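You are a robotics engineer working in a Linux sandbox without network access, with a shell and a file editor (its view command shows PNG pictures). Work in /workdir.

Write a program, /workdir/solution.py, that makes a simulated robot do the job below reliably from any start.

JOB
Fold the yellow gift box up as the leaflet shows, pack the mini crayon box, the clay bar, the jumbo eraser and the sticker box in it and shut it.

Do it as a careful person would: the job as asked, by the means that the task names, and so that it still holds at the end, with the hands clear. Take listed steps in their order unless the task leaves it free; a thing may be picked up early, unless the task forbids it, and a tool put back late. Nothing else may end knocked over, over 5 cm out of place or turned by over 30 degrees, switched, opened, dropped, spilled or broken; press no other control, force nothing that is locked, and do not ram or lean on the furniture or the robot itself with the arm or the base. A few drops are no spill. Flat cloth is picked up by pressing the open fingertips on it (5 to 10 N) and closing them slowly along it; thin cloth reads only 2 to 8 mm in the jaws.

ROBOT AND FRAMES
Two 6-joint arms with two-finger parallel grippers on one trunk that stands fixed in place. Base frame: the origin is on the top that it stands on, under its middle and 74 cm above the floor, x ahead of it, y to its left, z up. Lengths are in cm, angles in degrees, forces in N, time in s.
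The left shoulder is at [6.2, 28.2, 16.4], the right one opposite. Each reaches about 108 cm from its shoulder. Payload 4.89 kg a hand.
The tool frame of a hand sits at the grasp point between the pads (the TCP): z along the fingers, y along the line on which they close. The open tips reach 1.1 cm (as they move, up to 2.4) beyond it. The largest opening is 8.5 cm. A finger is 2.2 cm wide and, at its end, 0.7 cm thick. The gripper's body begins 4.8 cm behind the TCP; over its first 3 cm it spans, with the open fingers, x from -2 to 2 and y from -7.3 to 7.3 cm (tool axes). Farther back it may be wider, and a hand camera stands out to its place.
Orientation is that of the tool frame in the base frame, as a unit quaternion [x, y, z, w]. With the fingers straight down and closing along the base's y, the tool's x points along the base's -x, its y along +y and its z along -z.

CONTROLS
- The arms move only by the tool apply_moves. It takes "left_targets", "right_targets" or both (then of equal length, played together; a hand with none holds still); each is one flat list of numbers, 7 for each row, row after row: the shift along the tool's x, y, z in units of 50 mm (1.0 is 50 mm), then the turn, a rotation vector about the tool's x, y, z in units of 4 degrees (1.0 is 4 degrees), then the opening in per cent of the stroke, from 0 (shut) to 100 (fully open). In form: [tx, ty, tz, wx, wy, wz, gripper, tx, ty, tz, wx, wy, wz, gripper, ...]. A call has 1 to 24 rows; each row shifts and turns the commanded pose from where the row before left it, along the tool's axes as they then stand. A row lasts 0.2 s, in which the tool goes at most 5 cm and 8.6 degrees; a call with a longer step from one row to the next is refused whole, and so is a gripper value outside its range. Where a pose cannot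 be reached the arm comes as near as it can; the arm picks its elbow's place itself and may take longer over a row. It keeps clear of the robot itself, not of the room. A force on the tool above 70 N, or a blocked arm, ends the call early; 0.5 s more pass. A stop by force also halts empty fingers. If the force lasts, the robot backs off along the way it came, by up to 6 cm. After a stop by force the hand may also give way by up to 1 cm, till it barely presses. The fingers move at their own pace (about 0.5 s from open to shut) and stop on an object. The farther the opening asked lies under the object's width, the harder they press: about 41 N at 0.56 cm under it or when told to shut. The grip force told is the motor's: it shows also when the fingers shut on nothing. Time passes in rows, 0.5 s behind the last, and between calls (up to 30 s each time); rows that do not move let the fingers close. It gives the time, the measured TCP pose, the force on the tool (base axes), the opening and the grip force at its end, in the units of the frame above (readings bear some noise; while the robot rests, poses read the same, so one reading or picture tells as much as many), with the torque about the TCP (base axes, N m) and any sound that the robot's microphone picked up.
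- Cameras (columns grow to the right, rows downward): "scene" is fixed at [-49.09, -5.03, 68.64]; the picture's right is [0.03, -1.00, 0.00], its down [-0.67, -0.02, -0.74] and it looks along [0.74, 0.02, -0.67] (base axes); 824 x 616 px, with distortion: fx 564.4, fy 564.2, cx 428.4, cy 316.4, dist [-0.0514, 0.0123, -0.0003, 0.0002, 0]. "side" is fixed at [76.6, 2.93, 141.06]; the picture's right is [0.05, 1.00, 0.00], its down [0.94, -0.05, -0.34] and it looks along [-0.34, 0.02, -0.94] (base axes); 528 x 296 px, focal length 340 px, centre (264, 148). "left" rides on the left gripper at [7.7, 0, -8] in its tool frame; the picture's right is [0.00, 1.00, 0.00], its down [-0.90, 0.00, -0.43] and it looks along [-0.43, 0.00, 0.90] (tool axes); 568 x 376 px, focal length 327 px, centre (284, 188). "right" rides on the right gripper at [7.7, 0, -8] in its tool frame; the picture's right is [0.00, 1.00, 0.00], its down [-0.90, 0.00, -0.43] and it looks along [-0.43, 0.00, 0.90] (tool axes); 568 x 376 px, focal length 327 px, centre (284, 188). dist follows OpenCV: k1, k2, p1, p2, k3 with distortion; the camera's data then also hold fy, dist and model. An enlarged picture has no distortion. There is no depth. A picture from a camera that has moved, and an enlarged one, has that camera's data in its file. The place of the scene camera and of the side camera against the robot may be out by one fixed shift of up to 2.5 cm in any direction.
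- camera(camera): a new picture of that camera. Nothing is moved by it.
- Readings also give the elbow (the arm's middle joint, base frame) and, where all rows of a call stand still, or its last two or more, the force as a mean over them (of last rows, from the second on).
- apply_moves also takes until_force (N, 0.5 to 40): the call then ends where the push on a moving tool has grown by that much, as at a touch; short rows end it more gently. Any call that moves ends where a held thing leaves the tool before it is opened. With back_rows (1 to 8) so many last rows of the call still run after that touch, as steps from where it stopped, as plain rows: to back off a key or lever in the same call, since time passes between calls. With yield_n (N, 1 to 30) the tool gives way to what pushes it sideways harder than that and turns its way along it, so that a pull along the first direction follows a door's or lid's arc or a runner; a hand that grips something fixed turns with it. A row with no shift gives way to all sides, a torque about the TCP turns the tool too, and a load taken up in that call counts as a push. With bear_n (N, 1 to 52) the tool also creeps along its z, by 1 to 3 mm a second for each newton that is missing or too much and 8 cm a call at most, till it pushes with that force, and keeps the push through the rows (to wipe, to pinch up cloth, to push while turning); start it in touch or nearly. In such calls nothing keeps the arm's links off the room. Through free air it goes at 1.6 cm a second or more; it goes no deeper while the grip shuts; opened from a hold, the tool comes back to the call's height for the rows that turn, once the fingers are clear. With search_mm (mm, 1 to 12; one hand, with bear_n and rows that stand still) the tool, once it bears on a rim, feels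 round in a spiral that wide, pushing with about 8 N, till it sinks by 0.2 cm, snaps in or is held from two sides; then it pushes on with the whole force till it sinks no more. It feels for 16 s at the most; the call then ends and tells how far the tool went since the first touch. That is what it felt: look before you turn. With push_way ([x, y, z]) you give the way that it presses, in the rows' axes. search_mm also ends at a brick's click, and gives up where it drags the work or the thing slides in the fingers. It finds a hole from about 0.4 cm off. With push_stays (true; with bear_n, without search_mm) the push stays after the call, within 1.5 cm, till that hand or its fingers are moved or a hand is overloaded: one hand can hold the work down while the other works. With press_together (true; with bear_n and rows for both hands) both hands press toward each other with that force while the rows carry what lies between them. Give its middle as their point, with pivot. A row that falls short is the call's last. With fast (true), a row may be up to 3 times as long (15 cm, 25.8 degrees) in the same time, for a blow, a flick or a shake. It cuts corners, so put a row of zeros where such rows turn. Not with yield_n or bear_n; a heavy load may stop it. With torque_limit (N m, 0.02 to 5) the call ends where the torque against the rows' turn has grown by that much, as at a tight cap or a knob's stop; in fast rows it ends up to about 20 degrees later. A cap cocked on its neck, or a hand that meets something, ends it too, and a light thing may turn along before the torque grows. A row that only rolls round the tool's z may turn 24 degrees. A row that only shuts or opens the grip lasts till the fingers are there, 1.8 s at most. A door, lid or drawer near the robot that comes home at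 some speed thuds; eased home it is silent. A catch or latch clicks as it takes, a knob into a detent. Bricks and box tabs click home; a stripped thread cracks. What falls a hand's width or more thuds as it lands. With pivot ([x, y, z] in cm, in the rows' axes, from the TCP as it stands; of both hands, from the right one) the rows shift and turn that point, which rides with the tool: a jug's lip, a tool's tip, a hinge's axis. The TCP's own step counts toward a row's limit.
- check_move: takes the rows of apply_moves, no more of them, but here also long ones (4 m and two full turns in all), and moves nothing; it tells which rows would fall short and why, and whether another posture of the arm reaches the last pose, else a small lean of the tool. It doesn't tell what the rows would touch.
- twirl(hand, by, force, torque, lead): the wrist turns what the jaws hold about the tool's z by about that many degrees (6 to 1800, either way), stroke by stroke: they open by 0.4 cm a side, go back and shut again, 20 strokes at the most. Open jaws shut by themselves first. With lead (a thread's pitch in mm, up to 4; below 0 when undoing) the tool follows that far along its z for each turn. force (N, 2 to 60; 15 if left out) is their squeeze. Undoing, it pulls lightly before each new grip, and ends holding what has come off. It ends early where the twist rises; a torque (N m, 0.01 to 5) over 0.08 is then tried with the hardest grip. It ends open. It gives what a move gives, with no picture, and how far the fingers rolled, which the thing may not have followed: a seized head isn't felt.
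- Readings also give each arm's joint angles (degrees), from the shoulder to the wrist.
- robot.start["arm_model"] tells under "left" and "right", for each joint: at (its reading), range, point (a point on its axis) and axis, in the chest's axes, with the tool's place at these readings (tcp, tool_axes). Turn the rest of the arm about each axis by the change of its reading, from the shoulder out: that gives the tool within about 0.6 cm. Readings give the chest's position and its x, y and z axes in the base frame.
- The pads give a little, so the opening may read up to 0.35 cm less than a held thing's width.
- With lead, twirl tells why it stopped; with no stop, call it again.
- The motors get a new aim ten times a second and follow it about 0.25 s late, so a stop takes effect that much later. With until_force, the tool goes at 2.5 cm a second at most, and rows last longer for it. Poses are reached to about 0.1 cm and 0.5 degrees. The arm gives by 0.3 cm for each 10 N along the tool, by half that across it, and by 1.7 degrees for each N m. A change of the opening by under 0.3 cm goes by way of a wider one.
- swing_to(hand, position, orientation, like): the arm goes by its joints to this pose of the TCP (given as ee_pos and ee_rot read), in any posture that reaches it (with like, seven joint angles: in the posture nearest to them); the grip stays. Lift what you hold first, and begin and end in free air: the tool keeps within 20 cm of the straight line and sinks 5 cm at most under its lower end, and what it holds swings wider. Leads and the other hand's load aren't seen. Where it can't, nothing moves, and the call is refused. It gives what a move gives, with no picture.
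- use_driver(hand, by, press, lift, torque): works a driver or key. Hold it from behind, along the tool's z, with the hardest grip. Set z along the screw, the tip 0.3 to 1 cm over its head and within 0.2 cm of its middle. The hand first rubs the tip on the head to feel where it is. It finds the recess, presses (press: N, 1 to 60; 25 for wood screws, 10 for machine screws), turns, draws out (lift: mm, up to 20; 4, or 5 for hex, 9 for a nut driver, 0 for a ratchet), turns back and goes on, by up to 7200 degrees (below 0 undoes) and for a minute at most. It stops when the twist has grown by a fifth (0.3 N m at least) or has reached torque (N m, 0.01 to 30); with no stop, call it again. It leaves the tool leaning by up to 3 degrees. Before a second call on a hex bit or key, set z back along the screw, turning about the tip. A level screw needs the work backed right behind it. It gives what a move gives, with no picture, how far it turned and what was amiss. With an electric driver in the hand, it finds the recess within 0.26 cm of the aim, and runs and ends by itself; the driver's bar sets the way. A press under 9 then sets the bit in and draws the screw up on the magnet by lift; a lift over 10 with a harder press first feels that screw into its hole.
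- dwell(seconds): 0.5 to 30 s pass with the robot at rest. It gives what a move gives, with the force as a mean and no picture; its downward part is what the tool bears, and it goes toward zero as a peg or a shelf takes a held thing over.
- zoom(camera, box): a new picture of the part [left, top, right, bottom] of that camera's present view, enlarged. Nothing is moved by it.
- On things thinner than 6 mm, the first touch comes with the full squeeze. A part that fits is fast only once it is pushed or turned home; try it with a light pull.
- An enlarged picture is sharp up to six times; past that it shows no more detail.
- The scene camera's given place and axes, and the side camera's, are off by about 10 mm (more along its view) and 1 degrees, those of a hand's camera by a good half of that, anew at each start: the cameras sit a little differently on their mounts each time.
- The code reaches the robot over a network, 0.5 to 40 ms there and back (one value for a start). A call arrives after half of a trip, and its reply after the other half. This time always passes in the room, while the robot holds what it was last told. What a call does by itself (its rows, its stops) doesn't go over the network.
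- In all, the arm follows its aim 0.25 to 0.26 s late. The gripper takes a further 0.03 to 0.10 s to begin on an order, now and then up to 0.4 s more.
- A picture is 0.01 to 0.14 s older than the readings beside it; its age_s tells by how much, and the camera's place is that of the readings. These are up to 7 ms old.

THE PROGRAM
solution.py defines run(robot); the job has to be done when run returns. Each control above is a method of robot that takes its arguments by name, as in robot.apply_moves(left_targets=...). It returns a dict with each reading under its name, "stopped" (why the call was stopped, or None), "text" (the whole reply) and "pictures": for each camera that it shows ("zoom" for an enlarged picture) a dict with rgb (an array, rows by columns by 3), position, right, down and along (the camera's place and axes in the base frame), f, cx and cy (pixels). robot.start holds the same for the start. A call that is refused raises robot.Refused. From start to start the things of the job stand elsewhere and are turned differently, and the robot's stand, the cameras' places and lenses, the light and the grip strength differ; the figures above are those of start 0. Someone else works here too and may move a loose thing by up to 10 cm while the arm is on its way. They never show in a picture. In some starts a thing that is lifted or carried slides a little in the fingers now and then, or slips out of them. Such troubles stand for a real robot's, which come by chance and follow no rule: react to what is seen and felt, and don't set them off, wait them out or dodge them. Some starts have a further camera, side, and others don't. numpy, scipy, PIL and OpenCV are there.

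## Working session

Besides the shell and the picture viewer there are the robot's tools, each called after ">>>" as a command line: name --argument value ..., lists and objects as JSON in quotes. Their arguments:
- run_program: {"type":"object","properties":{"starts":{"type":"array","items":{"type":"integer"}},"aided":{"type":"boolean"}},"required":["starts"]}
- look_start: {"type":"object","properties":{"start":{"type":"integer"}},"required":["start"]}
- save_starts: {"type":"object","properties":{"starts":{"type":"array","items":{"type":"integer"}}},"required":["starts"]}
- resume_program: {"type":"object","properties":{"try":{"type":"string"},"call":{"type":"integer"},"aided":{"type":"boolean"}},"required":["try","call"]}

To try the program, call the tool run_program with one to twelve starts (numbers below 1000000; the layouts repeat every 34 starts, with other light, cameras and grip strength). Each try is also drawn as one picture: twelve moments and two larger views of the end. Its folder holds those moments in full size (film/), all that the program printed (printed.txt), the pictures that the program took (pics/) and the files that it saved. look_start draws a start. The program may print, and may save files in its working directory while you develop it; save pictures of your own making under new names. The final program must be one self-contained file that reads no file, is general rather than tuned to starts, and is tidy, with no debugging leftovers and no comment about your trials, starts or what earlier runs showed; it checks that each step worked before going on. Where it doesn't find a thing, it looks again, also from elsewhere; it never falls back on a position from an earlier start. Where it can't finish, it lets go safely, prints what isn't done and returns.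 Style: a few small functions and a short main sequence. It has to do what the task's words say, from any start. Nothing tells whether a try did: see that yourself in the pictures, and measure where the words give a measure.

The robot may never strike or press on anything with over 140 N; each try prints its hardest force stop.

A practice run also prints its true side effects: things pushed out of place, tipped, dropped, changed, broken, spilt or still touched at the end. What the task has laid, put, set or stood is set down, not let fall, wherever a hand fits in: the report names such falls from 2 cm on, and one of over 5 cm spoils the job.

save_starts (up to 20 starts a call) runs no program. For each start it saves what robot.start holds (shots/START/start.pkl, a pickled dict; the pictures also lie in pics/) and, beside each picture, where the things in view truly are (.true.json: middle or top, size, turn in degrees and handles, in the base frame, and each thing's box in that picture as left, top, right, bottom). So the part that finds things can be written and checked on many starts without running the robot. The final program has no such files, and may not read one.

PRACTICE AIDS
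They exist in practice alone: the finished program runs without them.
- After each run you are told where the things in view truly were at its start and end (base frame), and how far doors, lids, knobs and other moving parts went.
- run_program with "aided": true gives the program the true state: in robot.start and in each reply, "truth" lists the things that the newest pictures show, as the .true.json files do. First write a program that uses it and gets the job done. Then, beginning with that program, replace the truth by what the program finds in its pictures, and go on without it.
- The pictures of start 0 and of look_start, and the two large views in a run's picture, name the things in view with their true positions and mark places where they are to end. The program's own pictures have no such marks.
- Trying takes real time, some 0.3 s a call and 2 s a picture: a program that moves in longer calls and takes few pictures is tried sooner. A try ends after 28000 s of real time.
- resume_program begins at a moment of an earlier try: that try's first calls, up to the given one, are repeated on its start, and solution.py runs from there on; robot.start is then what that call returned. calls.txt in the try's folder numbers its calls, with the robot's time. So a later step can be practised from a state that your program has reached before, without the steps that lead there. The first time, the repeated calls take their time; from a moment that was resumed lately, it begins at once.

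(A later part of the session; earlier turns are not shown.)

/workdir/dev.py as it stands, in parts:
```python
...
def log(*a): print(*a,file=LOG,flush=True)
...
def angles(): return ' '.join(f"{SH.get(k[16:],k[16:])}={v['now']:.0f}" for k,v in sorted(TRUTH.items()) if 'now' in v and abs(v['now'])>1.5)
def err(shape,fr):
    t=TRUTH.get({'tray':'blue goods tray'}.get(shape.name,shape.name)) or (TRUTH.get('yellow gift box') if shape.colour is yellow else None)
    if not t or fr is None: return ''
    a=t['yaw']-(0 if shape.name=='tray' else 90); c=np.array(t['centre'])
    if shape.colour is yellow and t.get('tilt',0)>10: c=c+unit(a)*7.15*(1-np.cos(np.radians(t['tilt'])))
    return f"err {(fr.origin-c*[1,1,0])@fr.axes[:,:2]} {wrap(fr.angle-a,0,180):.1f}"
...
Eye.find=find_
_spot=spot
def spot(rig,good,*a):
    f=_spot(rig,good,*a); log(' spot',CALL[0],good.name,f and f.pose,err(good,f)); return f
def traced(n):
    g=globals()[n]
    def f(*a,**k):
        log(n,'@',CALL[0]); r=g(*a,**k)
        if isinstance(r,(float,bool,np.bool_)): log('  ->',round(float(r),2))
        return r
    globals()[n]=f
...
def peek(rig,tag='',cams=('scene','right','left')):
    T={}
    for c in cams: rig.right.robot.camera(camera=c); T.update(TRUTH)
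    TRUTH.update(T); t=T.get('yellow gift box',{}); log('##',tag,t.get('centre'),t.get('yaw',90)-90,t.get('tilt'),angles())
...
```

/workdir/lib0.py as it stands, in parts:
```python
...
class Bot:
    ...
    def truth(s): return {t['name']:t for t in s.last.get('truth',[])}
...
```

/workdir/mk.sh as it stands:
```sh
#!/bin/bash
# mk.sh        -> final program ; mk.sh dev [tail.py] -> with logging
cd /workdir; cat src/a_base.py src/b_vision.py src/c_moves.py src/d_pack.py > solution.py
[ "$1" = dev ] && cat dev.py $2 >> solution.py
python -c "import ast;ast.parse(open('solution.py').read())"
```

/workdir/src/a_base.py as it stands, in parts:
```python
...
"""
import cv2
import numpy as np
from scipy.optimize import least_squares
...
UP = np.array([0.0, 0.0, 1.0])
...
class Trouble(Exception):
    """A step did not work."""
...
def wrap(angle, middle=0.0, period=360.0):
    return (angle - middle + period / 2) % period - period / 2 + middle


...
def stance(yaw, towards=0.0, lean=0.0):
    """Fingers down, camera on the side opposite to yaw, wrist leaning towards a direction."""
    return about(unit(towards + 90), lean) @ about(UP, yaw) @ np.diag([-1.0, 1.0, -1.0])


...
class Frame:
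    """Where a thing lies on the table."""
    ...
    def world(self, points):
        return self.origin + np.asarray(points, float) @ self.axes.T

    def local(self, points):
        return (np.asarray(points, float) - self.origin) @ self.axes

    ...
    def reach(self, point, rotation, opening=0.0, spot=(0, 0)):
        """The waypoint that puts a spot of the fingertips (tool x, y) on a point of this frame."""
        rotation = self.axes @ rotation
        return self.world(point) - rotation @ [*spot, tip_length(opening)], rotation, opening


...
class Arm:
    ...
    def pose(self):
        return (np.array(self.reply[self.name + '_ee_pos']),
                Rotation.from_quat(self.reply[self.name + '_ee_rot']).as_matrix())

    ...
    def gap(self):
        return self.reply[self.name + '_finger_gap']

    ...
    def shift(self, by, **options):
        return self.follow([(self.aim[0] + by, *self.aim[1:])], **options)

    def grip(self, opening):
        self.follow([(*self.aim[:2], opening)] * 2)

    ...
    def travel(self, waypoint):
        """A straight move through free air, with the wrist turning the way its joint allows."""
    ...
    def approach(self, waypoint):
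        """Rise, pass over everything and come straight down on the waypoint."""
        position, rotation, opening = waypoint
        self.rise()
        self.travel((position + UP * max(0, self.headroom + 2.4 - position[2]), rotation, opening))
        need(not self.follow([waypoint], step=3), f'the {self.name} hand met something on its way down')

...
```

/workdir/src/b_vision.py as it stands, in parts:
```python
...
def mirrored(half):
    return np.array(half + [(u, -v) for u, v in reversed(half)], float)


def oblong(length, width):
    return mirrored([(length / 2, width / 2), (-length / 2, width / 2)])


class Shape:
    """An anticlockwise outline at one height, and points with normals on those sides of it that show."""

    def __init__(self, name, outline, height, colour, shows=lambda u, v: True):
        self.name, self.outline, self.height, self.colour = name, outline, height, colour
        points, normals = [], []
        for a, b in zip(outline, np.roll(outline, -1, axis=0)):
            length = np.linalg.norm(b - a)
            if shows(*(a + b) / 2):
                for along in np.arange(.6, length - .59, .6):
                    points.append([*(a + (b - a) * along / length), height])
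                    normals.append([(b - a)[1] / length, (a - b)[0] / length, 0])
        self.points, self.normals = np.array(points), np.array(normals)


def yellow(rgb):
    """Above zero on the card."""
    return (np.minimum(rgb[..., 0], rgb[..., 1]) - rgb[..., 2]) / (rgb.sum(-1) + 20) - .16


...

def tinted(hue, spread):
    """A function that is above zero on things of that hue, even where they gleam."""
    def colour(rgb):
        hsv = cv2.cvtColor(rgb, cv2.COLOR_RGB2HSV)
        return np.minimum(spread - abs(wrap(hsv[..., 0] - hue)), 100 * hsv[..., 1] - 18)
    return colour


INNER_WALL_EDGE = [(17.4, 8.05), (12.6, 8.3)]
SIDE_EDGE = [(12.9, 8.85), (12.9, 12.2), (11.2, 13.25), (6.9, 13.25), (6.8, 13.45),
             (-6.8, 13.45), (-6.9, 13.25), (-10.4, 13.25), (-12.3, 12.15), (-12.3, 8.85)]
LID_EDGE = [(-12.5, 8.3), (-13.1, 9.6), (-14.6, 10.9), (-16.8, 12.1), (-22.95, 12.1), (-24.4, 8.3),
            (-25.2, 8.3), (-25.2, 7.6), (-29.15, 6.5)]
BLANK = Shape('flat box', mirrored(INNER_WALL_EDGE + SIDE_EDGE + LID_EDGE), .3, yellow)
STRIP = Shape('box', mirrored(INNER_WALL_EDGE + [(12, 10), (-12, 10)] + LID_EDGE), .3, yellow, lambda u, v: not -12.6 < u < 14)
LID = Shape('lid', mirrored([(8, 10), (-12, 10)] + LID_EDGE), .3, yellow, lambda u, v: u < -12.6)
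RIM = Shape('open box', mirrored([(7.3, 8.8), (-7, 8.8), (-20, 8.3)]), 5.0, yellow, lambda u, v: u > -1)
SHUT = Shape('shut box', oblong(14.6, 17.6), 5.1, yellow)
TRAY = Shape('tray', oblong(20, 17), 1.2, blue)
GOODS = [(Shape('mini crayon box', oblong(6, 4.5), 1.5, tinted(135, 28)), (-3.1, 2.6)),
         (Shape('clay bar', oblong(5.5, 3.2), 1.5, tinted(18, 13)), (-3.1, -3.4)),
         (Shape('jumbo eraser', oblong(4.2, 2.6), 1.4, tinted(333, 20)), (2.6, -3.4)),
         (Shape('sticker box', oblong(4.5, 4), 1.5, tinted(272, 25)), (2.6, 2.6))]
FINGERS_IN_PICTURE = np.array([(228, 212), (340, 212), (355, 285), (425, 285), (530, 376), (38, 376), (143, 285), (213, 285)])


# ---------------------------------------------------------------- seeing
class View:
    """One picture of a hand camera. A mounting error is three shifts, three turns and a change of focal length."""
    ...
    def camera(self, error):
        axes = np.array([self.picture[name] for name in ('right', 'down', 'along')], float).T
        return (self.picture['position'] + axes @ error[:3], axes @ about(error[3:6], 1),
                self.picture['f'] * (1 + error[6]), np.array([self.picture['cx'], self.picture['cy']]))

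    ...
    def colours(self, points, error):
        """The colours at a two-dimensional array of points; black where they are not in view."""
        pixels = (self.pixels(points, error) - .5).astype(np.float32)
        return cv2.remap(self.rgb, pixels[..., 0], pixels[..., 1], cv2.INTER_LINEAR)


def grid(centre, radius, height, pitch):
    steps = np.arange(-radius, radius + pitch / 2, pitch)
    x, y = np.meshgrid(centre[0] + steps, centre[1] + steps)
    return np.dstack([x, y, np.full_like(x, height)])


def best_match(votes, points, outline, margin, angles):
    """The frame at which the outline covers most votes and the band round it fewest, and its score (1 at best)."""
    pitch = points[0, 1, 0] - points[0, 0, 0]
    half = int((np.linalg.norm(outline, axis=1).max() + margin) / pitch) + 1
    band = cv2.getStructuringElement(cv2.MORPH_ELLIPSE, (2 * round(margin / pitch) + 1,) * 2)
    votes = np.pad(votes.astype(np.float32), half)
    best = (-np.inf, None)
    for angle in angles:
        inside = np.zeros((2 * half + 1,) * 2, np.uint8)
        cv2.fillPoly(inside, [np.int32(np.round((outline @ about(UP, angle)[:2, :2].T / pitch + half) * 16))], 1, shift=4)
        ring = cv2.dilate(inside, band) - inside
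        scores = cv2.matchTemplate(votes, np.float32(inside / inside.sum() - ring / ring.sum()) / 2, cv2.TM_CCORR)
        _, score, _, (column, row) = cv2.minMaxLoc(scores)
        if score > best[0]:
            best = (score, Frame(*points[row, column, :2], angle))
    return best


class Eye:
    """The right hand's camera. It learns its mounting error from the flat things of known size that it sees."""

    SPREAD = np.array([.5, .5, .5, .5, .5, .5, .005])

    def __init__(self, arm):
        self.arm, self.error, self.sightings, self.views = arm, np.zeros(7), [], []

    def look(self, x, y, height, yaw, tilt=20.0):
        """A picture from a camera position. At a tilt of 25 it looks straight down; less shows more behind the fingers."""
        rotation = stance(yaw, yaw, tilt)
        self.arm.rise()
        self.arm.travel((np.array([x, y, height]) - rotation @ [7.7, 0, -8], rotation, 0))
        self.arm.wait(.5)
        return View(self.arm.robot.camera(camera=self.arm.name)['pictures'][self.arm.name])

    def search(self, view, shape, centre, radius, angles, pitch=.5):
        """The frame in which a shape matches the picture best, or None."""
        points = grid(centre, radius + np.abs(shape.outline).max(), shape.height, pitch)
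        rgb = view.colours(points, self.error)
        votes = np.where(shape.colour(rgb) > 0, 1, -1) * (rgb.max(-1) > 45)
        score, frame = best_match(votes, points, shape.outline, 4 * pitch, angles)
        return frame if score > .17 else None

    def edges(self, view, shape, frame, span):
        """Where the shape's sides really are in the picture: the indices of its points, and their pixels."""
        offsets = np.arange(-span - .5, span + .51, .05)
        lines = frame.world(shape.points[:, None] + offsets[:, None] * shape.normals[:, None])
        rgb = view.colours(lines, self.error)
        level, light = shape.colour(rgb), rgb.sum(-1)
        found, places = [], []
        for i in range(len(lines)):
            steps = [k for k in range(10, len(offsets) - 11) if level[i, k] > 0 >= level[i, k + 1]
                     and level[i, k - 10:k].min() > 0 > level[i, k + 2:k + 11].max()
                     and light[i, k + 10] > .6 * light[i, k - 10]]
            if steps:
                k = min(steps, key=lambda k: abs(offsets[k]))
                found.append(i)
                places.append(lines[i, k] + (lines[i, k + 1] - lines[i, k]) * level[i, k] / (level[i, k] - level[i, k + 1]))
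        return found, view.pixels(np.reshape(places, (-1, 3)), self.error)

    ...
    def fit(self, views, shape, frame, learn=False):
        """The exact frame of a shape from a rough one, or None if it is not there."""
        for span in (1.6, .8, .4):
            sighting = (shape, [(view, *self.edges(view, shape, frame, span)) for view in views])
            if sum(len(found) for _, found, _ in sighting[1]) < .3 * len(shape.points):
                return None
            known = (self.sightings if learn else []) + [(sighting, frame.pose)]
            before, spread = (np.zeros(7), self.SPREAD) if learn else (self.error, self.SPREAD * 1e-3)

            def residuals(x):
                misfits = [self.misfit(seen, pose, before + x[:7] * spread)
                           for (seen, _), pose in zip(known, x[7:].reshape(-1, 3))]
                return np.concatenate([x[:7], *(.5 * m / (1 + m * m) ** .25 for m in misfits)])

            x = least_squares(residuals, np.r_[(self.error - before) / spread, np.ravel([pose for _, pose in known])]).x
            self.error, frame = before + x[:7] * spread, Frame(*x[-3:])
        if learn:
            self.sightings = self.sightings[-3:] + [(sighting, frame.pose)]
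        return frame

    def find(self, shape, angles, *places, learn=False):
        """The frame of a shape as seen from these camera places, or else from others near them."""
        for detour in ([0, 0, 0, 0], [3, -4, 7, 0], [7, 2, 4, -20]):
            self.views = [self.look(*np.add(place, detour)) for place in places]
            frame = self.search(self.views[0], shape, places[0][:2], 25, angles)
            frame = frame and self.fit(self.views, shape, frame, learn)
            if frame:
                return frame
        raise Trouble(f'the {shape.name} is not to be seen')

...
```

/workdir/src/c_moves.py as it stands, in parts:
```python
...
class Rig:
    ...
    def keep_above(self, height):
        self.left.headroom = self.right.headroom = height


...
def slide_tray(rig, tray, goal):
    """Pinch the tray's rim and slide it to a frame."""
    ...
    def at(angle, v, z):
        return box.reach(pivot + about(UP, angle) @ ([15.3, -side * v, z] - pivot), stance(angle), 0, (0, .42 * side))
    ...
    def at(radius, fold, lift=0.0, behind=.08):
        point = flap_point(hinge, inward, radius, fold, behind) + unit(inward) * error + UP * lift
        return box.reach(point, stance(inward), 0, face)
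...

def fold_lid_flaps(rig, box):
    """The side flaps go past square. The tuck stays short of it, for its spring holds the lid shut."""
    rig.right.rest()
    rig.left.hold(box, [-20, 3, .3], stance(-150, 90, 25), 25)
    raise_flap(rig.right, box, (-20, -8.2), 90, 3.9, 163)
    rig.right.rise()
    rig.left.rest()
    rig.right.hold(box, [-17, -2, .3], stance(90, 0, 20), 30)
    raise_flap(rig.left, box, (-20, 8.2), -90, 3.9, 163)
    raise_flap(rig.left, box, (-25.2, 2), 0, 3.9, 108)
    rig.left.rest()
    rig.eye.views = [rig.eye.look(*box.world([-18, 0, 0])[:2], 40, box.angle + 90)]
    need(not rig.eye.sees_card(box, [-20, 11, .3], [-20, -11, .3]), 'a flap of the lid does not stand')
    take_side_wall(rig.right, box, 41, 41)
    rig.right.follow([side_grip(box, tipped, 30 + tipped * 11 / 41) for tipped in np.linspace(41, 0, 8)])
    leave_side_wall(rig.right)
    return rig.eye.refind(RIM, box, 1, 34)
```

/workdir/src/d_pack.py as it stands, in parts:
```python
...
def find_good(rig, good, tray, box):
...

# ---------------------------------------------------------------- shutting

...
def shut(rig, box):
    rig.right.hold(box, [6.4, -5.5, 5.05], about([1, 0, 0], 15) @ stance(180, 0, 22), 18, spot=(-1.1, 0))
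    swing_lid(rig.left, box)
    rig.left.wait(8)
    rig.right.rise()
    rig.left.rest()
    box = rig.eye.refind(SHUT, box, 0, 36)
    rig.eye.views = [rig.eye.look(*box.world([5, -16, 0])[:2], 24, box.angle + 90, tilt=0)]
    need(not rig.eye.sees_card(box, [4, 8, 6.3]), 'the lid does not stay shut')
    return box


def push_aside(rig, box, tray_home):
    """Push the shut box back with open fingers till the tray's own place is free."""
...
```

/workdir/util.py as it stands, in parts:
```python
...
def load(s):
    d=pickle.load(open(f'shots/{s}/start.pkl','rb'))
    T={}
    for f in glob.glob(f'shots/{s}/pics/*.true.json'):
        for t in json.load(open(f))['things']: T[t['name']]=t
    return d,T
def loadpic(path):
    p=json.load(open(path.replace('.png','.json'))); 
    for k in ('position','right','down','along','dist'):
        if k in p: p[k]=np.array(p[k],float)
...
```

View /tmp/a.png

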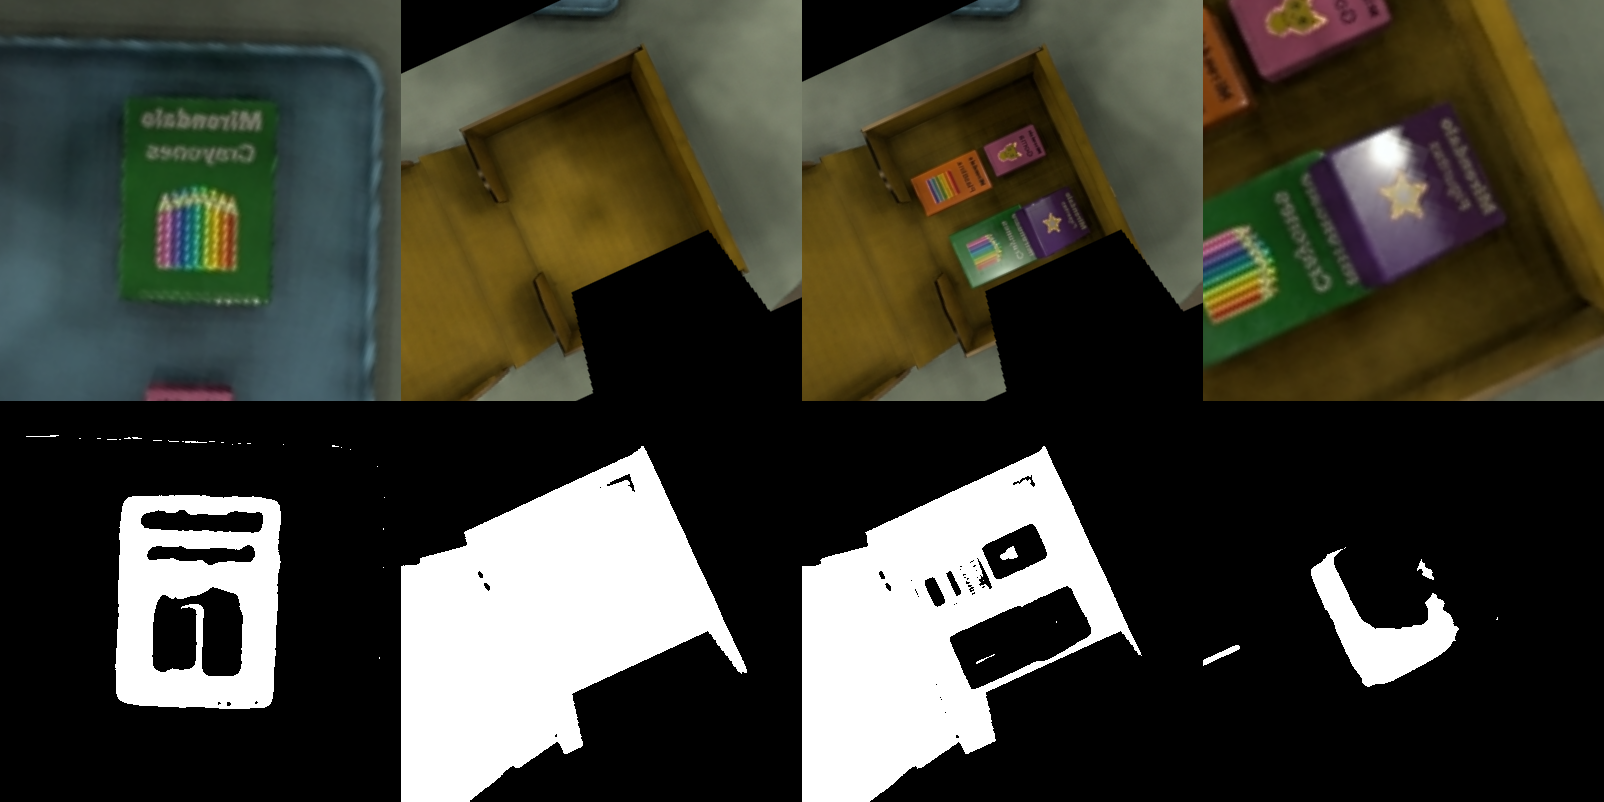

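```bash
cd /workdir; python - <<'E'
s=open('src/b_vision.py').read()
a=s.index('class Shape'); b=s.index('def yellow')
s=s[:a]+'''class Shape:
    """An anticlockwise outline at one height, and points with normals on those sides of it that show."""

    def __init__(self, name, outline, height, colour, shows=lambda u, v: True):
        self.name, self.outline, self.height, self.colour = name, outline, height, colour
        points, normals = [], []
        for a, b in zip(outline, np.roll(outline, -1, axis=0)):
            length = np.linalg.norm(b - a)
            if shows(*(a + b) / 2):
                for along in np.arange(.6, length - .59, .6):
                    points.append([*(a + (b - a) * along / length), height])
                    normals.append([(b - a)[1] / length, (a - b)[0] / length, 0])
        self.points, self.normals = np.array(points), np.array(normals)


'''+s[b:]
a=s.index('def tinted'); b=s.index('INNER_WALL_EDGE =')
s=s[:a]+s[b:]
a=s.index('BLANK = '); b=s.index('FINGERS_IN_PICTURE =')
s=s[:a]+'''BLANK = Shape('flat box', mirrored(INNER_WALL_EDGE + SIDE_EDGE + LID_EDGE), .3, yellow)
STRIP = Shape('box', BLANK.outline, .3, yellow, lambda u, v: not -12.6 < u < 14)
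LID = Shape('lid', BLANK.outline, .3, yellow, lambda u, v: u < -12.6)
RIM = Shape('open box', oblong(14.6, 17.1), 5.0, yellow, lambda u, v: u > -1)
SHUT = Shape('shut box', oblong(14.6, 17.1), 5.1, yellow)
TRAY = Shape('tray', oblong(20, 17), 1.2, blue)

Good = namedtuple('Good', 'name length width hues place')
GOODS = [Good('mini crayon box', 6.0, 4.5, (105, 165), (-3.0, 2.6)),
         Good('clay bar', 5.5, 3.2, (3, 30), (-3.2, -3.3)),
         Good('jumbo eraser', 4.2, 2.6, (312, 355), (2.9, 3.2)),
         Good('sticker box', 4.5, 4.0, (245, 300), (2.7, -2.8))]
'''+s[b:]
a=s.index('def best_match'); b=s.index('class Eye')
s=s[:a]+s[b:]
a=s.index('    def search'); b=s.index('    def edges')
s=s[:a]+'''    def search(self, view, shape, centre, angles):
        """The rough frame in which most of a shape's sides have its colour within and none without, or None."""
        pitch, half = .5, int(np.linalg.norm(shape.outline, axis=1).max() + 3) * 2
        points = grid(centre, 25 + half * pitch, shape.height, pitch)
        rgb = view.colours(points, self.error)
        votes = np.float32(np.where(shape.colour(rgb) > 0, 1, -1) * (rgb.max(-1) > 30))
        best = (.25, None)
        for angle in angles:
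            pattern = np.zeros((2 * half + 1,) * 2, np.float32)
            for off in (-2, -1.5, -1, -.5, .5, 1, 1.5, 2):
                column, row, _ = np.int32(np.round(Frame(0, 0, angle).world(shape.points + off * shape.normals) / pitch)).T
                np.add.at(pattern, (row + half, column + half), -np.sign(off) / len(row) / 8)
            _, score, _, (column, row) = cv2.minMaxLoc(cv2.matchTemplate(votes, pattern, cv2.TM_CCORR))
            if score > best[0]:
                best = (score, Frame(*points[row + half, column + half, :2], angle))
        return best[1]

'''+s[b:]
s=s.replace("self.search(self.views[0], shape, places[0][:2], 25, angles)","self.search(self.views[0], shape, places[0][:2], angles)")
s=s.replace("< .3 * len(shape.points):","< .45 * len(shape.points):")
a=s.index('    def find(')
s=s[:a]+'''    def find(self, shape, angles, *places, tilt=20, learn=False):
        """The frame of a shape as seen from these camera places, or else from others near them."""
        for detour in ([0, 0, 0, 0], [3, -4, 7, 0], [7, 2, 4, -20]):
            views = [self.look(*np.add(place, detour), tilt) for place in places]
            frame = self.search(views[0], shape, places[0][:2], angles)
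            frame = frame and self.fit(views, shape, frame, learn)
            if frame:
                return frame
        raise Trouble(f'the {shape.name} is not to be seen')

    def refind(self, shape, frame, over, height, yaw=90, tilt=20):
        """Find the box anew from above a point of its middle line."""
        place = (*frame.world([over, 0, 0])[:2], height, frame.angle + yaw)
        return self.find(shape, frame.angle + np.arange(-40, 41, 4), place, tilt=tilt)

    def sees_card(self, frame, *points):
        """Whether the last picture shows card at any of these points."""
        return (yellow(self.view.colours(frame.world([points]), self.error)) > 0).any()

    def spot(self, good):
        """The frame of one of the goods, if the last picture shows all of its top."""
        points = grid(self.view.picture['position'], 22, 1.4, .1)
        hue, saturation, light = cv2.split(cv2.cvtColor(self.view.colours(points, self.error), cv2.COLOR_RGB2HSV))
        mask = np.uint8((good.hues[0] < hue) & (hue < good.hues[1]) & (saturation > .2) & (light > 25))
        mask = cv2.morphologyEx(mask, cv2.MORPH_OPEN, np.ones((3, 3)))
        for contour in cv2.findContours(mask, cv2.RETR_EXTERNAL, cv2.CHAIN_APPROX_SIMPLE)[0]:
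            (x, y), size, angle = cv2.minAreaRect(np.float32(points[contour[:, 0, 1], contour[:, 0, 0], :2]))
            excess = np.sort(size) - [good.width, good.length]
            if -.5 < excess.min() and excess.max() < .9:
                return Frame(x, y, angle + 90 * (size[0] < size[1]))
        return None
'''
s=s.replace("self.arm, self.error, self.sightings, self.views = arm, np.zeros(7), [], []","self.arm, self.error, self.sightings, self.view = arm, np.zeros(7), [], None")
s=s.replace("        return View(self.arm.robot.camera(camera=self.arm.name)['pictures'][self.arm.name])","        self.view = View(self.arm.robot.camera(camera=self.arm.name)['pictures'][self.arm.name])\n        return self.view")
s=s.replace("def look(self, x, y, height, yaw, tilt=20.0):","def look(self, x, y, height, yaw, tilt):")
open('src/b_vision.py','w').write(s)
s=open('src/a_base.py').read().replace('"""\nimport cv2','"""\nfrom collections import namedtuple\n\nimport cv2'); open('src/a_base.py','w').write(s)
s=open('src/c_moves.py').read()
s=s.replace("rig.eye.views = [rig.eye.look(*box.world([-18, 0, 0])[:2], 40, box.angle + 90)]","rig.eye.look(*box.world([-18, 0, 0])[:2], 40, box.angle + 90, 17)")
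s=s.replace("return rig.eye.refind(RIM, box, 1, 34)","return find_open_box(rig, box)").replace("3.9, 163)","3.9, 160)")
s=s.replace("def fold_lid_flaps","def find_open_box(rig, box):\n    return rig.eye.refind(RIM, box, 1, 32, 180, 14)\n\n\ndef fold_lid_flaps")
open('src/c_moves.py','w').write(s)
s=open('src/d_pack.py').read()
a=s.index('def spot'); b=s.index('# ---------------------------------------------------------------- shutting')
s=s[:a]+'''def find_good(rig, good, *frames):
    """Look for one of the goods over each of these frames, from several sides because the wrappers gleam."""
    for aside in ([0, 0, 0], [6, 0, 0], [0, 6, 0], [0, -6, 0], [-4, 3, 0]):
        for frame in frames:
            rig.eye.look(*(frame.origin + aside)[:2], 34, 120, 14)
            found = rig.eye.spot(good)
            if found:
                return found
    raise Trouble(f'the {good.name} is not to be seen')


def lies_inside(good, frame, box):
    """Whether it lies clear of where the flaps of the lid come down."""
    corners = box.local(frame.world(np.c_[oblong(good.length, good.width), np.zeros(4)]))[:, :2]
    return (corners > [-7.3, -7.6]).all() and (corners < [5.8, 7.6]).all()


def carry(arm, good, frame, box):
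    """Take one of the goods by its long sides and set it down in the box, or stop where that goes wrong."""
    grasp, rotation, _ = frame.reach([0, 0, .8], stance(wrap(frame.angle, 75, 180) - frame.angle), good.width)
    arm.approach((grasp + UP * 3, rotation, good.width + 2.2))
    if arm.shift(UP * -3, step=1, until_force=6):
        return
    arm.grip(good.width - .7)
    if abs(arm.gap() - good.width) < .8:
        goal, rotation, _ = box.reach([*good.place, .7], stance(180), good.width)
        if not (arm.shift(UP * 5.8, step=2) or arm.travel((goal + UP * 5.9, rotation, good.width - .7))):
            arm.shift(UP * -6.4, step=.5, until_force=3)
    arm.grip(good.width + 1)


def pack(rig, tray, box):
    for good in GOODS:
        frame = find_good(rig, good, tray, box)
        for _ in range(5):
            carry(rig.right, good, frame, box)
            box = find_open_box(rig, box)
            frame = rig.eye.spot(good) or find_good(rig, good, box, tray)
            if lies_inside(good, frame, box):
                break
        else:
            raise Trouble(f'the {good.name} does not go into the box')
    return box


'''+s[b:]
s=s.replace("rig.eye.refind(SHUT, box, 0, 36)","rig.eye.refind(SHUT, box, 0, 36, 180, 14)")
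s=s.replace("rig.eye.views = [rig.eye.look(*box.world([5, -16, 0])[:2], 24, box.angle + 90, tilt=0)]","rig.eye.look(*box.world([5, -16, 0])[:2], 24, box.angle + 90, 0)")
open('src/d_pack.py','w').write(s)
s=open('dev.py').read()
a=s.index('_spot=spot'); b=s.index('def traced')
s=s[:a]+'''_spot=Eye.spot
def spot_(s,good):
    f=_spot(s,good); log(' spot',CALL[0],good.name,f and f.pose,err(good,f)); return f
Eye.spot=spot_
'''+s[b:]
s=s.replace("if shape.colour is yellow else None","if isbox else None").replace("if shape.colour is yellow and","if isbox and").replace("def err(shape,fr):\n","def err(shape,fr):\n    isbox=getattr(shape,'colour',0) is yellow\n")
open('dev.py','w').write(s)
E
cat > t4.py <<'E'
from util import *
import time
exec(open('src/a_base.py').read()+open('src/b_vision.py').read())
np.set_printoptions(precision=2,suppress=True,linewidth=200)
e=Eye(None); e.error=np.array([-.2,-.02,-.93,.29,-.42,-.04,-.0035])
for f in sorted(glob.glob('runs/043_start0/pics/*_right.png'))[2:-1]:
    e.view=View(loadpic(f)); t0=time.time(); r=e.search(e.view,RIM,(42,-1.5),range(-65,16,4)); r2=r and e.fit([e.view],RIM,r)
    print(f[-13:-10],r and r.pose,r2 and r2.pose,*[(lambda x:x and x.pose)(e.spot(g)) for g in GOODS],round(time.time()-t0,2))
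for s in (20,25,21,33,6,19,29,44):
    V=[View(loadpic(f)) for f in sorted(glob.glob(f'runs/039_start{s}/pics/*_right.png'))[-5:]]; T=json.load(open(f'runs/039_start{s}/truth.json'))
    e=Eye(None); t=T['blue goods tray']; tt=np.r_[t['centre'][:2],t['yaw']]; t=T['yellow gift box']; tb=np.r_[t['centre'][:2],t['yaw']-90]
    f=e.search(V[0],TRAY,(39,-8),range(0,180,4)); d=f.pose-tt; d[2]=wrap(d[2],0,180); print(s,'tray',d,e.fit(V[:1],TRAY,f) is not None,end=' ')
    t0=time.time(); f=e.search(V[1],BLANK,(20,12),range(-150,210,4)); print('blank',f.pose-tb,e.fit(V[1:2],BLANK,f) is not None,round(time.time()-t0,1),end=' ')
    e.view=V[4]; print(*[(lambda x:x and x.pose[:2]-T[g.name]['centre'][:2])(e.spot(g)) for g in GOODS])
E
python t4.py
```

```text
306 [ 42.5  -2.  -25. ] [ 42.4   -1.69 -24.84] None None None None 0.08
310 [ 41.5  -4.  -25. ] [ 41.29  -4.01 -24.79] [ 38.56 -29.05  90.  ] [ 29.51 -29.35  90.  ] [ 38.21 -21.25  90.  ] [ 29.23 -21.53  92.39] 0.07
313 [ 41.5  -4.5 -25. ] None [ 38.55 -29.    91.74] [ 29.51 -29.33  91.55] [ 38.18 -21.36  92.39] [ 29.25 -21.52  90.  ] 0.05
326 [ 42.5  -2.  -25. ] [ 42.41  -1.77 -24.7 ] [ 41.74   1.73 155.82] None None None 0.06
329 [ 42.   -1.5 -25. ] [ 42.41  -1.74 -24.75] [ 41.73   1.75 155.56] None None None 0.07
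332 [ 42.5  -2.  -25. ] [ 42.41  -1.72 -24.95] [ 41.72   1.8  155.56] None None None 0.07
336 [ 41.5  -4.  -25. ] [ 41.31  -4.03 -24.79] None [ 29.49 -29.36  92.05] [ 38.24 -21.27  90.  ] [ 29.26 -21.53  92.29] 0.07
339 [ 40.5  -5.  -21. ] None None [ 29.55 -29.34  92.2 ] [ 38.25 -21.2   90.  ] None 0.06
352 [ 42.5  -2.  -25. ] [ 42.4   -1.73 -24.75] [ 41.73   1.74 155.9 ] [ 38.26  -3.17 156.37] None None 0.06
355 [ 42.5  -1.5 -25. ] [ 42.41  -1.72 -24.75] [ 41.83   1.75 155.56] [ 38.28  -3.12 156.04] None None 0.06
358 [ 32.   3. -25.] None [ 41.7    1.78 155.77] [ 38.28  -3.08 156.04] None None 0.07
362 [ 41.5  -4.  -25. ] [ 41.27  -4.05 -24.78] None None [ 38.17 -21.22  90.  ] [ 29.24 -21.51  92.12] 0.06
365 [ 42.  -3. -25.] [ 41.65  -3.27 -24.76] None None [ 38.21 -21.33  90.  ] [ 29.29 -21.58  92.73] 0.06
378 [ 42.5  -1.5 -25. ] [ 42.39  -1.74 -24.82] [ 41.71   1.75 156.04] [ 38.3   -3.16 156.04] [ 43.2   -5.71 154.8 ] None 0.06
381 [ 42.5  -1.5 -25. ] [ 42.37  -1.74 -24.8 ] None [ 38.31  -3.2  155.56] [ 43.14  -5.67 155.1 ] [ 29.25 -20.92   3.81] 0.06
384 [ 42.5  -2.  -25. ] [ 42.41  -1.73 -24.82] [ 41.73   1.76 155.56] [ 38.36  -3.17 155.43] [ 43.17  -5.68 154.44] None 0.07
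387 [ 41.5  -4.  -25. ] [ 41.29  -4.03 -24.76] None None [ 43.17  -5.69 155.56] [ 29.22 -21.52  90.  ] 0.06
391 [ 41.  -4. -25.] [ 41.41  -3.85 -24.78] None None [ 43.24  -5.66 155.1 ] [ 29.27 -21.54  92.29] 0.06
404 [ 42.5  -1.5 -25. ] [ 42.4   -1.73 -24.8 ] [ 41.64   1.77 156.3 ] [ 38.27  -3.16 155.43] [ 43.19  -5.7  154.36] [ 46.19  -0.04 154.65] 0.06
407 [ 42.5  -2.  -25. ] [ 42.39  -1.73 -24.74] None [ 38.28  -3.15 155.22] [ 43.13  -5.67 154.44] None 0.06
410 [ 32.   3. -25.] None [ 41.72   1.84 155.7 ] [ 38.24  -3.08 155.56] [ 43.25  -5.66 154.98] [45.74  0.26 63.43] 0.07
413 [ 42.5  -2.  -25. ] [ 42.43  -1.74 -24.99] [ 41.61   1.88 156.25] [ 38.43  -3.17 155.9 ] [ 43.16  -5.62 154.65] None 0.06
20 tray [-0.2  0.2  1. ] True blank [ 0.  -0.3 -1. ] True 0.2 [ 0.26 -0.02] [ 0.21 -0.  ] None None
25 tray [ 0.1 -0.2  1. ] True blank [ 0.6 -0.1  0. ] False 0.2 [0.08 0.33] [-0.17  0.1 ] [-0.09  0.49] None
21 tray [ 0.9  0.  -2. ] True blank [0.8 0.8 1. ] True 0.2 None None [-0.38  0.47] [-0.41  0.56]
33 tray [-0.5 -0.3  0. ] True blank [ 0.1 -0.9 -1. ] True 0.2 None [ 0.81 -0.32] [ 0.67 -0.24] [ 0.59 -0.26]
6 tray [-0.8  0.1 -2. ] True blank [-0.7 -0.6 -1. ] True 0.2 [ 0.01 -0.27] [ 0.   -0.16] None None
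19 tray [-1.1 -0.5  0. ] True blank [-0.7 -0.7  0. ] True 0.2 None [ 0.56 -0.6 ] [ 0.82 -0.6 ] [ 0.56 -0.47]
29 tray [-0.5  1.  -1. ] True blank [-1.5  0.4  0. ] True 0.2 [-0.34 -0.3 ] None [-0.46 -0.48] [-0.31 -0.7 ]
44 tray [-0.4 -0.1  0. ] True blank [-0.6 -0.9 -2. ] True 0.2 [ 0.05 -0.55] [-0.12 -0.11] None None
```

```bash
cd /workdir; sed -i 's/< .45 \* len(shape.points):/< .35 * len(shape.points):/' src/b_vision.py; python t4.py | tail -8 | cut -c1-80
cat > tr.py <<'E'
def trial(rig):
    box=Frame(42.4,-1.7,-24.77); rig.eye.error=np.array([-.2,-.02,-.93,.29,-.42,-.04,-.0035]); rig.keep_above(17)
    box = find_open_box(rig, box)
    tray=Frame(33.8,-25.2,1.8); home=Frame(48.8,-11.9,1.9)
    box = pack(rig, tray, box); VERB[0]=True
    box = shut(rig, box); VERB[0]=False
    push_aside(rig, box, home)
    slide_tray(rig, tray, home); peek(rig)
E
./mk.sh dev tr.py; sed -n '258,263p' runs/043_start0/calls.txt
```

```text
20 tray [-0.2  0.2  1. ] True blank [ 0.  -0.3 -1. ] True 0.2 [ 0.26 -0.02] [ 0.
25 tray [ 0.1 -0.2  1. ] True blank [ 0.6 -0.1  0. ] True 0.2 [0.08 0.33] [-0.17
21 tray [ 0.9  0.  -2. ] True blank [0.8 0.8 1. ] True 0.2 None None [-0.38  0.4
33 tray [-0.5 -0.3  0. ] True blank [ 0.1 -0.9 -1. ] True 0.2 None [ 0.81 -0.32]
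6 tray [-0.8  0.1 -2. ] True blank [-0.7 -0.6 -1. ] True 0.2 [ 0.01 -0.27] [ 0. 
19 tray [-1.1 -0.5  0. ] True blank [-0.7 -0.7  0. ] True 0.2 None [ 0.56 -0.6 ]
29 tray [-0.5  1.  -1. ] True blank [-1.5  0.4  0. ] True 0.2 [-0.34 -0.3 ] None
44 tray [-0.4 -0.1  0. ] True blank [-0.6 -0.9 -2. ] True 0.2 [ 0.05 -0.55] [-0.
258 484.8 s apply_moves
259 485.7 s apply_moves
260 488.8 s apply_moves
261 489.8 s dwell
262 489.8 s camera
263 491.8 s apply_moves
```

>>> resume_program --try "043_start0" --call 262 --aided true

```text
start 0: the program ran to its end; ended at 650 s after 107 calls; force stops 0; side effects: none; picture: runs/044_start0/film.png
truly, at the start (base frame, cm): yellow gift box middle [23.7, 21.0, 0.2], turned 111.0 degrees; mini crayon box middle [53.6, -15.7, 1.3], turned -178.0 degrees; yellow gift box inside top [23.5, 21.0, 0.3], turned 111.0 degrees; clay bar middle [44.6, -16.0, 1.3], turned -178.0 degrees; jumbo eraser middle [53.3, -8.0, 1.2], turned -178.0 degrees; sticker box middle [44.3, -8.3, 1.3], turned -178.0 degrees; yellow gift box inner wall middle [37.7, 26.3, 0.2], turned to -0.0 degrees (shut 90.0, open 0.0); yellow gift box wall top middle [35.2, 25.4, 0.2], turned to -0.0 degrees (shut 90.0, open 0.0); yellow gift box front wall middle [32.6, 24.4, 0.2], turned to -0.0 degrees (shut 90.0, open 0.0); yellow gift box left front ear middle [36.7, 14.1, 0.2], turned to -0.0 degrees (shut 90.0, open 0.0); blue goods tray middle [48.9, -12.2, 0.6], turned -178.0 degrees; yellow gift box right front ear middle [28.9, 34.8, 0.2], turned to -0.0 degrees (shut 90.0, open 0.0)
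truly, at the end (base frame, cm): yellow gift box middle [24.0, 9.0, 0.2], turned 60.0 degrees; mini crayon box middle [22.7, 12.7, 1.2], turned -120.0 degrees; yellow gift box inside top [23.9, 9.1, 0.3], turned 60.0 degrees; clay bar middle [19.6, 7.8, 1.2], turned -121.0 degrees; jumbo eraser middle [28.3, 10.3, 1.1], turned -121.0 degrees; sticker box middle [25.0, 5.5, 1.2], turned -120.0 degrees; blue goods tray middle [48.8, -12.2, 0.6], turned -178.0 degrees; yellow gift box right side middle [28.4, 16.5, 2.6], turned to 89.2 degrees (shut 90.0, open 0.0); yellow gift box right lid wing middle [27.7, 16.2, 3.1], turned to 96.4 degrees (shut 90.0, open 0.0); yellow gift box wall top middle [29.9, 5.6, 5.0], turned to 85.0 degrees (shut 90.0, open 0.0); yellow gift box right back ear middle [21.1, 17.7, 2.6], turned to 89.4 degrees (shut 90.0, open 0.0); yellow gift box front wall middle [30.2, 5.4, 2.6], turned to 89.4 degrees (shut 90.0, open 0.0); yellow gift box inner wall middle [29.6, 5.8, 2.6], turned to 94.1 degrees (shut 90.0, open 0.0); yellow gift box lid flap middle [29.2, 6.0, 2.9], turned to 86.8 degrees (shut 90.0, open 0.0); yellow gift box lid middle [23.4, 9.4, 4.9], turned to 92.8 degrees (shut 90.0, open 0.0); yellow gift box left side middle [19.6, 1.6, 2.6], turned to 89.8 degrees (shut 90.0, open 0.0)
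truly, parts that move: yellow gift box inner wall turns from 90 (shut) to 0 (open) degrees: -0 at the start, -0 to 94.1 on the way, 94.1 at the end; yellow gift box wall top turns from 90 (shut) to 0 (open) degrees: -0 at the start, -0 to 85.1 on the way, 85 at the end; yellow gift box front wall turns from 90 (shut) to 0 (open) degrees: -0 at the start, -0 to 89.4 on the way, 89.4 at the end; yellow gift box left front ear turns from 90 (shut) to 0 (open) degrees: -0 at the start, -0 to -0 on the way, -0 at the end; yellow gift box right front ear turns from 90 (shut) to 0 (open) degrees: -0 at the start, -0 to -0 on the way, -0 at the end; yellow gift box right side turns from 90 (shut) to 0 (open) degrees: 88.9 at the start, 88.9 to 89.2 on the way, 89.2 at the end; yellow gift box right lid wing turns from 90 (shut) to 0 (open) degrees: 0.3 at the start, 0.3 to 164.4 on the way, 96.4 at the end; yellow gift box right back ear turns from 90 (shut) to 0 (open) degrees: 89.7 at the start, 89.3 to 90.1 on the way, 89.4 at the end
The box is folded, packed and shut.
```

```bash
cd /workdir; cat runs/044_start0/log.txt
```

```text
 find 3 open box [ 42.4   -1.8  -24.91] err [-0.  0.] 0.1 B=39 Lbe=89 Lw=95 Ls=90 Tk=60 Rbe=90 Rw=98 Rs=89 T=85 
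pack @ 3
 spot 6 mini crayon box [ 38.6  -29.08  91.74] err [-0.08  0.  ] -0.3
carry @ 6
 find 18 open box [ 42.43  -1.8  -24.91] err [0.03 0.02] 0.1 B=39 Lbe=89 Lw=95 Ls=90 Tk=60 Rbe=90 Rw=98 Rs=89 T=85 
 spot 18 mini crayon box [ 40.59   1.72 155.22] err [0.11 0.03] 0.2
 spot 21 clay bar [ 29.52 -29.35  92.2 ] err [-0.05  0.08] 0.2
carry @ 21
 find 33 open box [ 42.43  -1.83 -24.89] err [ 0.04 -0.01] 0.1 B=39 Lbe=89 Lw=95 Ls=90 Tk=60 Rbe=90 Rw=98 Rs=89 T=85 
 spot 33 clay bar [ 37.94  -3.44 156.37] err [0.13 0.1 ] 2.4
 spot 36 jumbo eraser [ 38.25 -21.24  91.85] err [0.07 0.05] -0.2
carry @ 36
 find 48 open box [ 42.43  -1.8  -24.84] err [-0.06 -0.02] 0.2 B=39 Lbe=89 Lw=95 Ls=90 Tk=60 Rbe=90 Rw=98 Rs=89 T=85 
 spot 48 jumbo eraser [ 46.68  -0.16 155.38] err [-0.    0.07] 0.4
 spot 51 sticker box [ 29.22 -21.56  92.73] err [0.04 0.08] 0.7
carry @ 51
 find 63 open box [ 42.47  -1.76 -24.82] err [-0.04  0.02] 0.2 B=39 Lbe=89 Lw=95 Ls=90 Tk=60 Rbe=90 Rw=98 Rs=89 T=85 
 spot 63 sticker box [ 43.73  -5.27 155.22] err [-0.06  0.05] 0.2
shut @ 63
    mv 64 right 6 [47.47, -10.64, 19.62] [0.5, -0.1, 0.1] 0.0
    mv 65 right 5 [47.3, -10.64, 7.43] [0.2, -0.4, -0.9] 0.0
    mv 66 right 7 [47.31, -10.63, 7.25] [1.2, 0.6, 0.9] 0.0
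    mv 67 right 4 [47.39, -10.67, 7.13] [-2.2, 0.7, 17.7] 0.0
swing_lid @ 67
    mv 68 left 8 [22.21, 11.49, 21.37] [-0.3, 1.4, 0.2] 0.01
    mv 69 left 4 [22.22, 11.39, 12.43] [-0.1, 0.3, 0.4] 0.01
    mv 70 left 12 [43.28, 1.91, 14.9] [-0.7, 1.2, 0.5] 0.01
    mv 71 left 7 [45.69, 0.47, 14.7] [0.2, 1.8, 0.4] 3.56
    mv 72 left 24 [48.86, -0.98, 8.9] [3.1, -1.0, 2.0] 3.56
    mv 73 left 13 [48.0, -0.63, 7.77] [-0.7, 0.8, 2.4] 3.56
  dwell 74 [0.3, 0.4, 0.7] [-0.8, -2.0, 18.6]
    mv 75 right 3 [47.01, -10.73, 18.28] [0.1, -0.3, 0.0] 0.0
    mv 76 left 3 [47.96, -0.61, 19.36] [0.5, -1.7, -0.2] 3.56
    mv 77 left 8 [42.16, 29.67, 19.84] [-0.2, 0.3, 1.1] 0.0
    mv 78 right 1 [47.13, -10.75, 19.13] [-0.3, 0.1, -0.2] 0.0
    mv 79 right 6 [37.5, 0.77, 26.5] [0.1, -0.2, -0.5] 0.0
 find 81 shut box [ 42.41  -1.73 -24.88] err [-0.11  0.02] 0.1 B=87 Lbe=89 Lw=94 Ls=90 Lid=93 Tk=87 Rbe=90 Rw=96 Rs=89 T=85 
    mv 82 right 13 [43.49, -11.35, 15.99] [-0.9, -0.2, -0.8] 0.0
push_aside @ 84
slide_tray @ 88
 find 92 tray [ 33.89 -25.36   2.1 ] err [-0.    0.04] 0.1 B=87 F=89 I=94 Lid=93 Tk=87 Rbe=89 Rw=96 Rs=89 T=85 
 find 102 tray [ 48.8  -12.04   2.12] err [0.   0.16] 0.1 B=87 F=89 I=94 Lid=93 Tk=87 Rbe=89 Rw=96 Rs=89 T=85 
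##  [24.0, 9.0, 0.2] -30.0 0 B=87 F=89 I=94 Lid=93 Tk=87 Rbe=89 Rw=96 Rs=89 T=85
```

View /workdir/runs/044_start0/film.png

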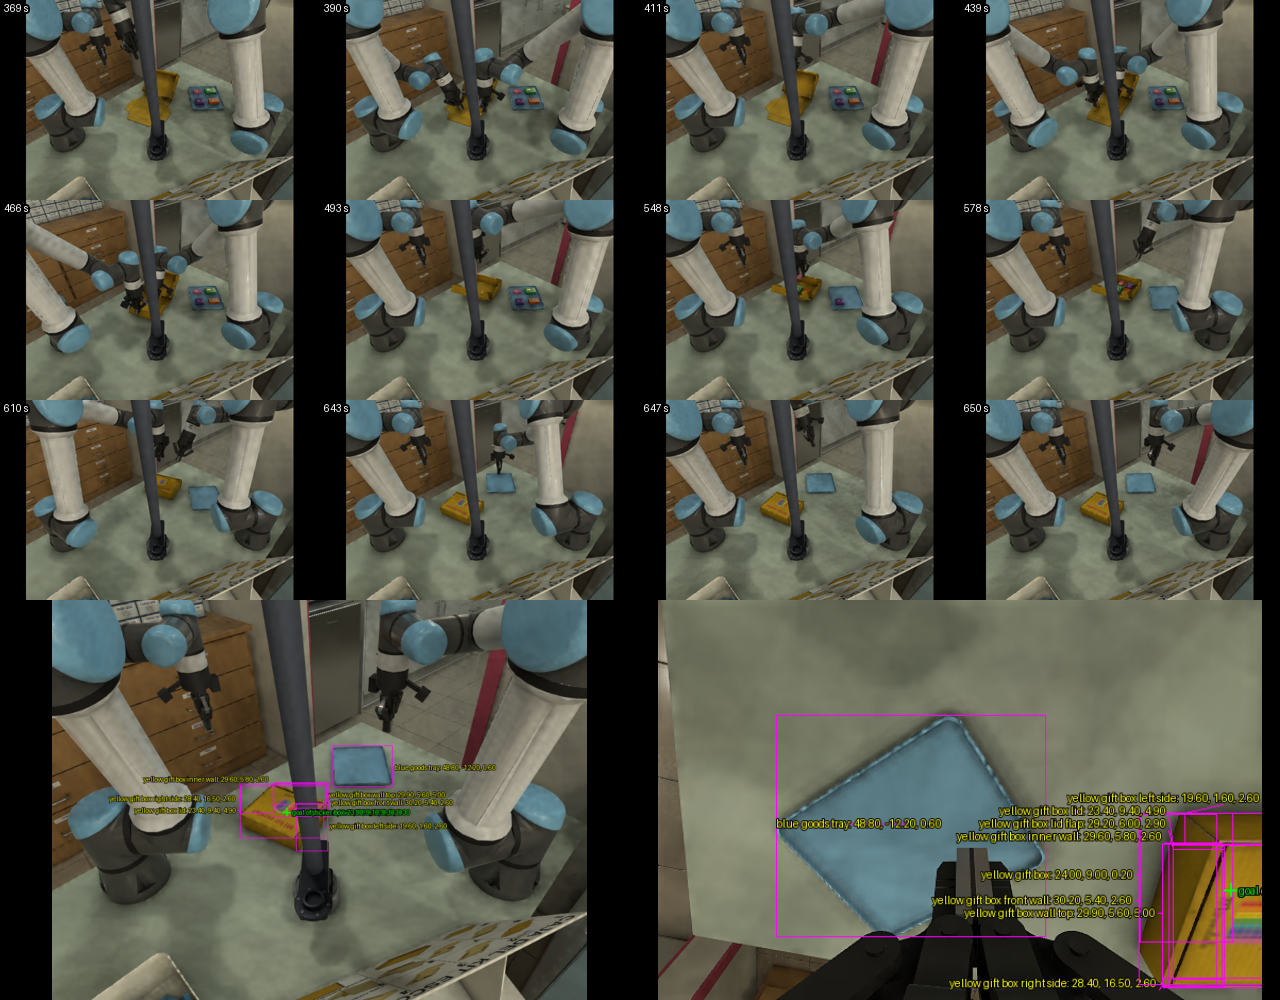

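```bash
cd /workdir; cp -r src src_044
./mk.sh dev
```

```text
(no output)
```

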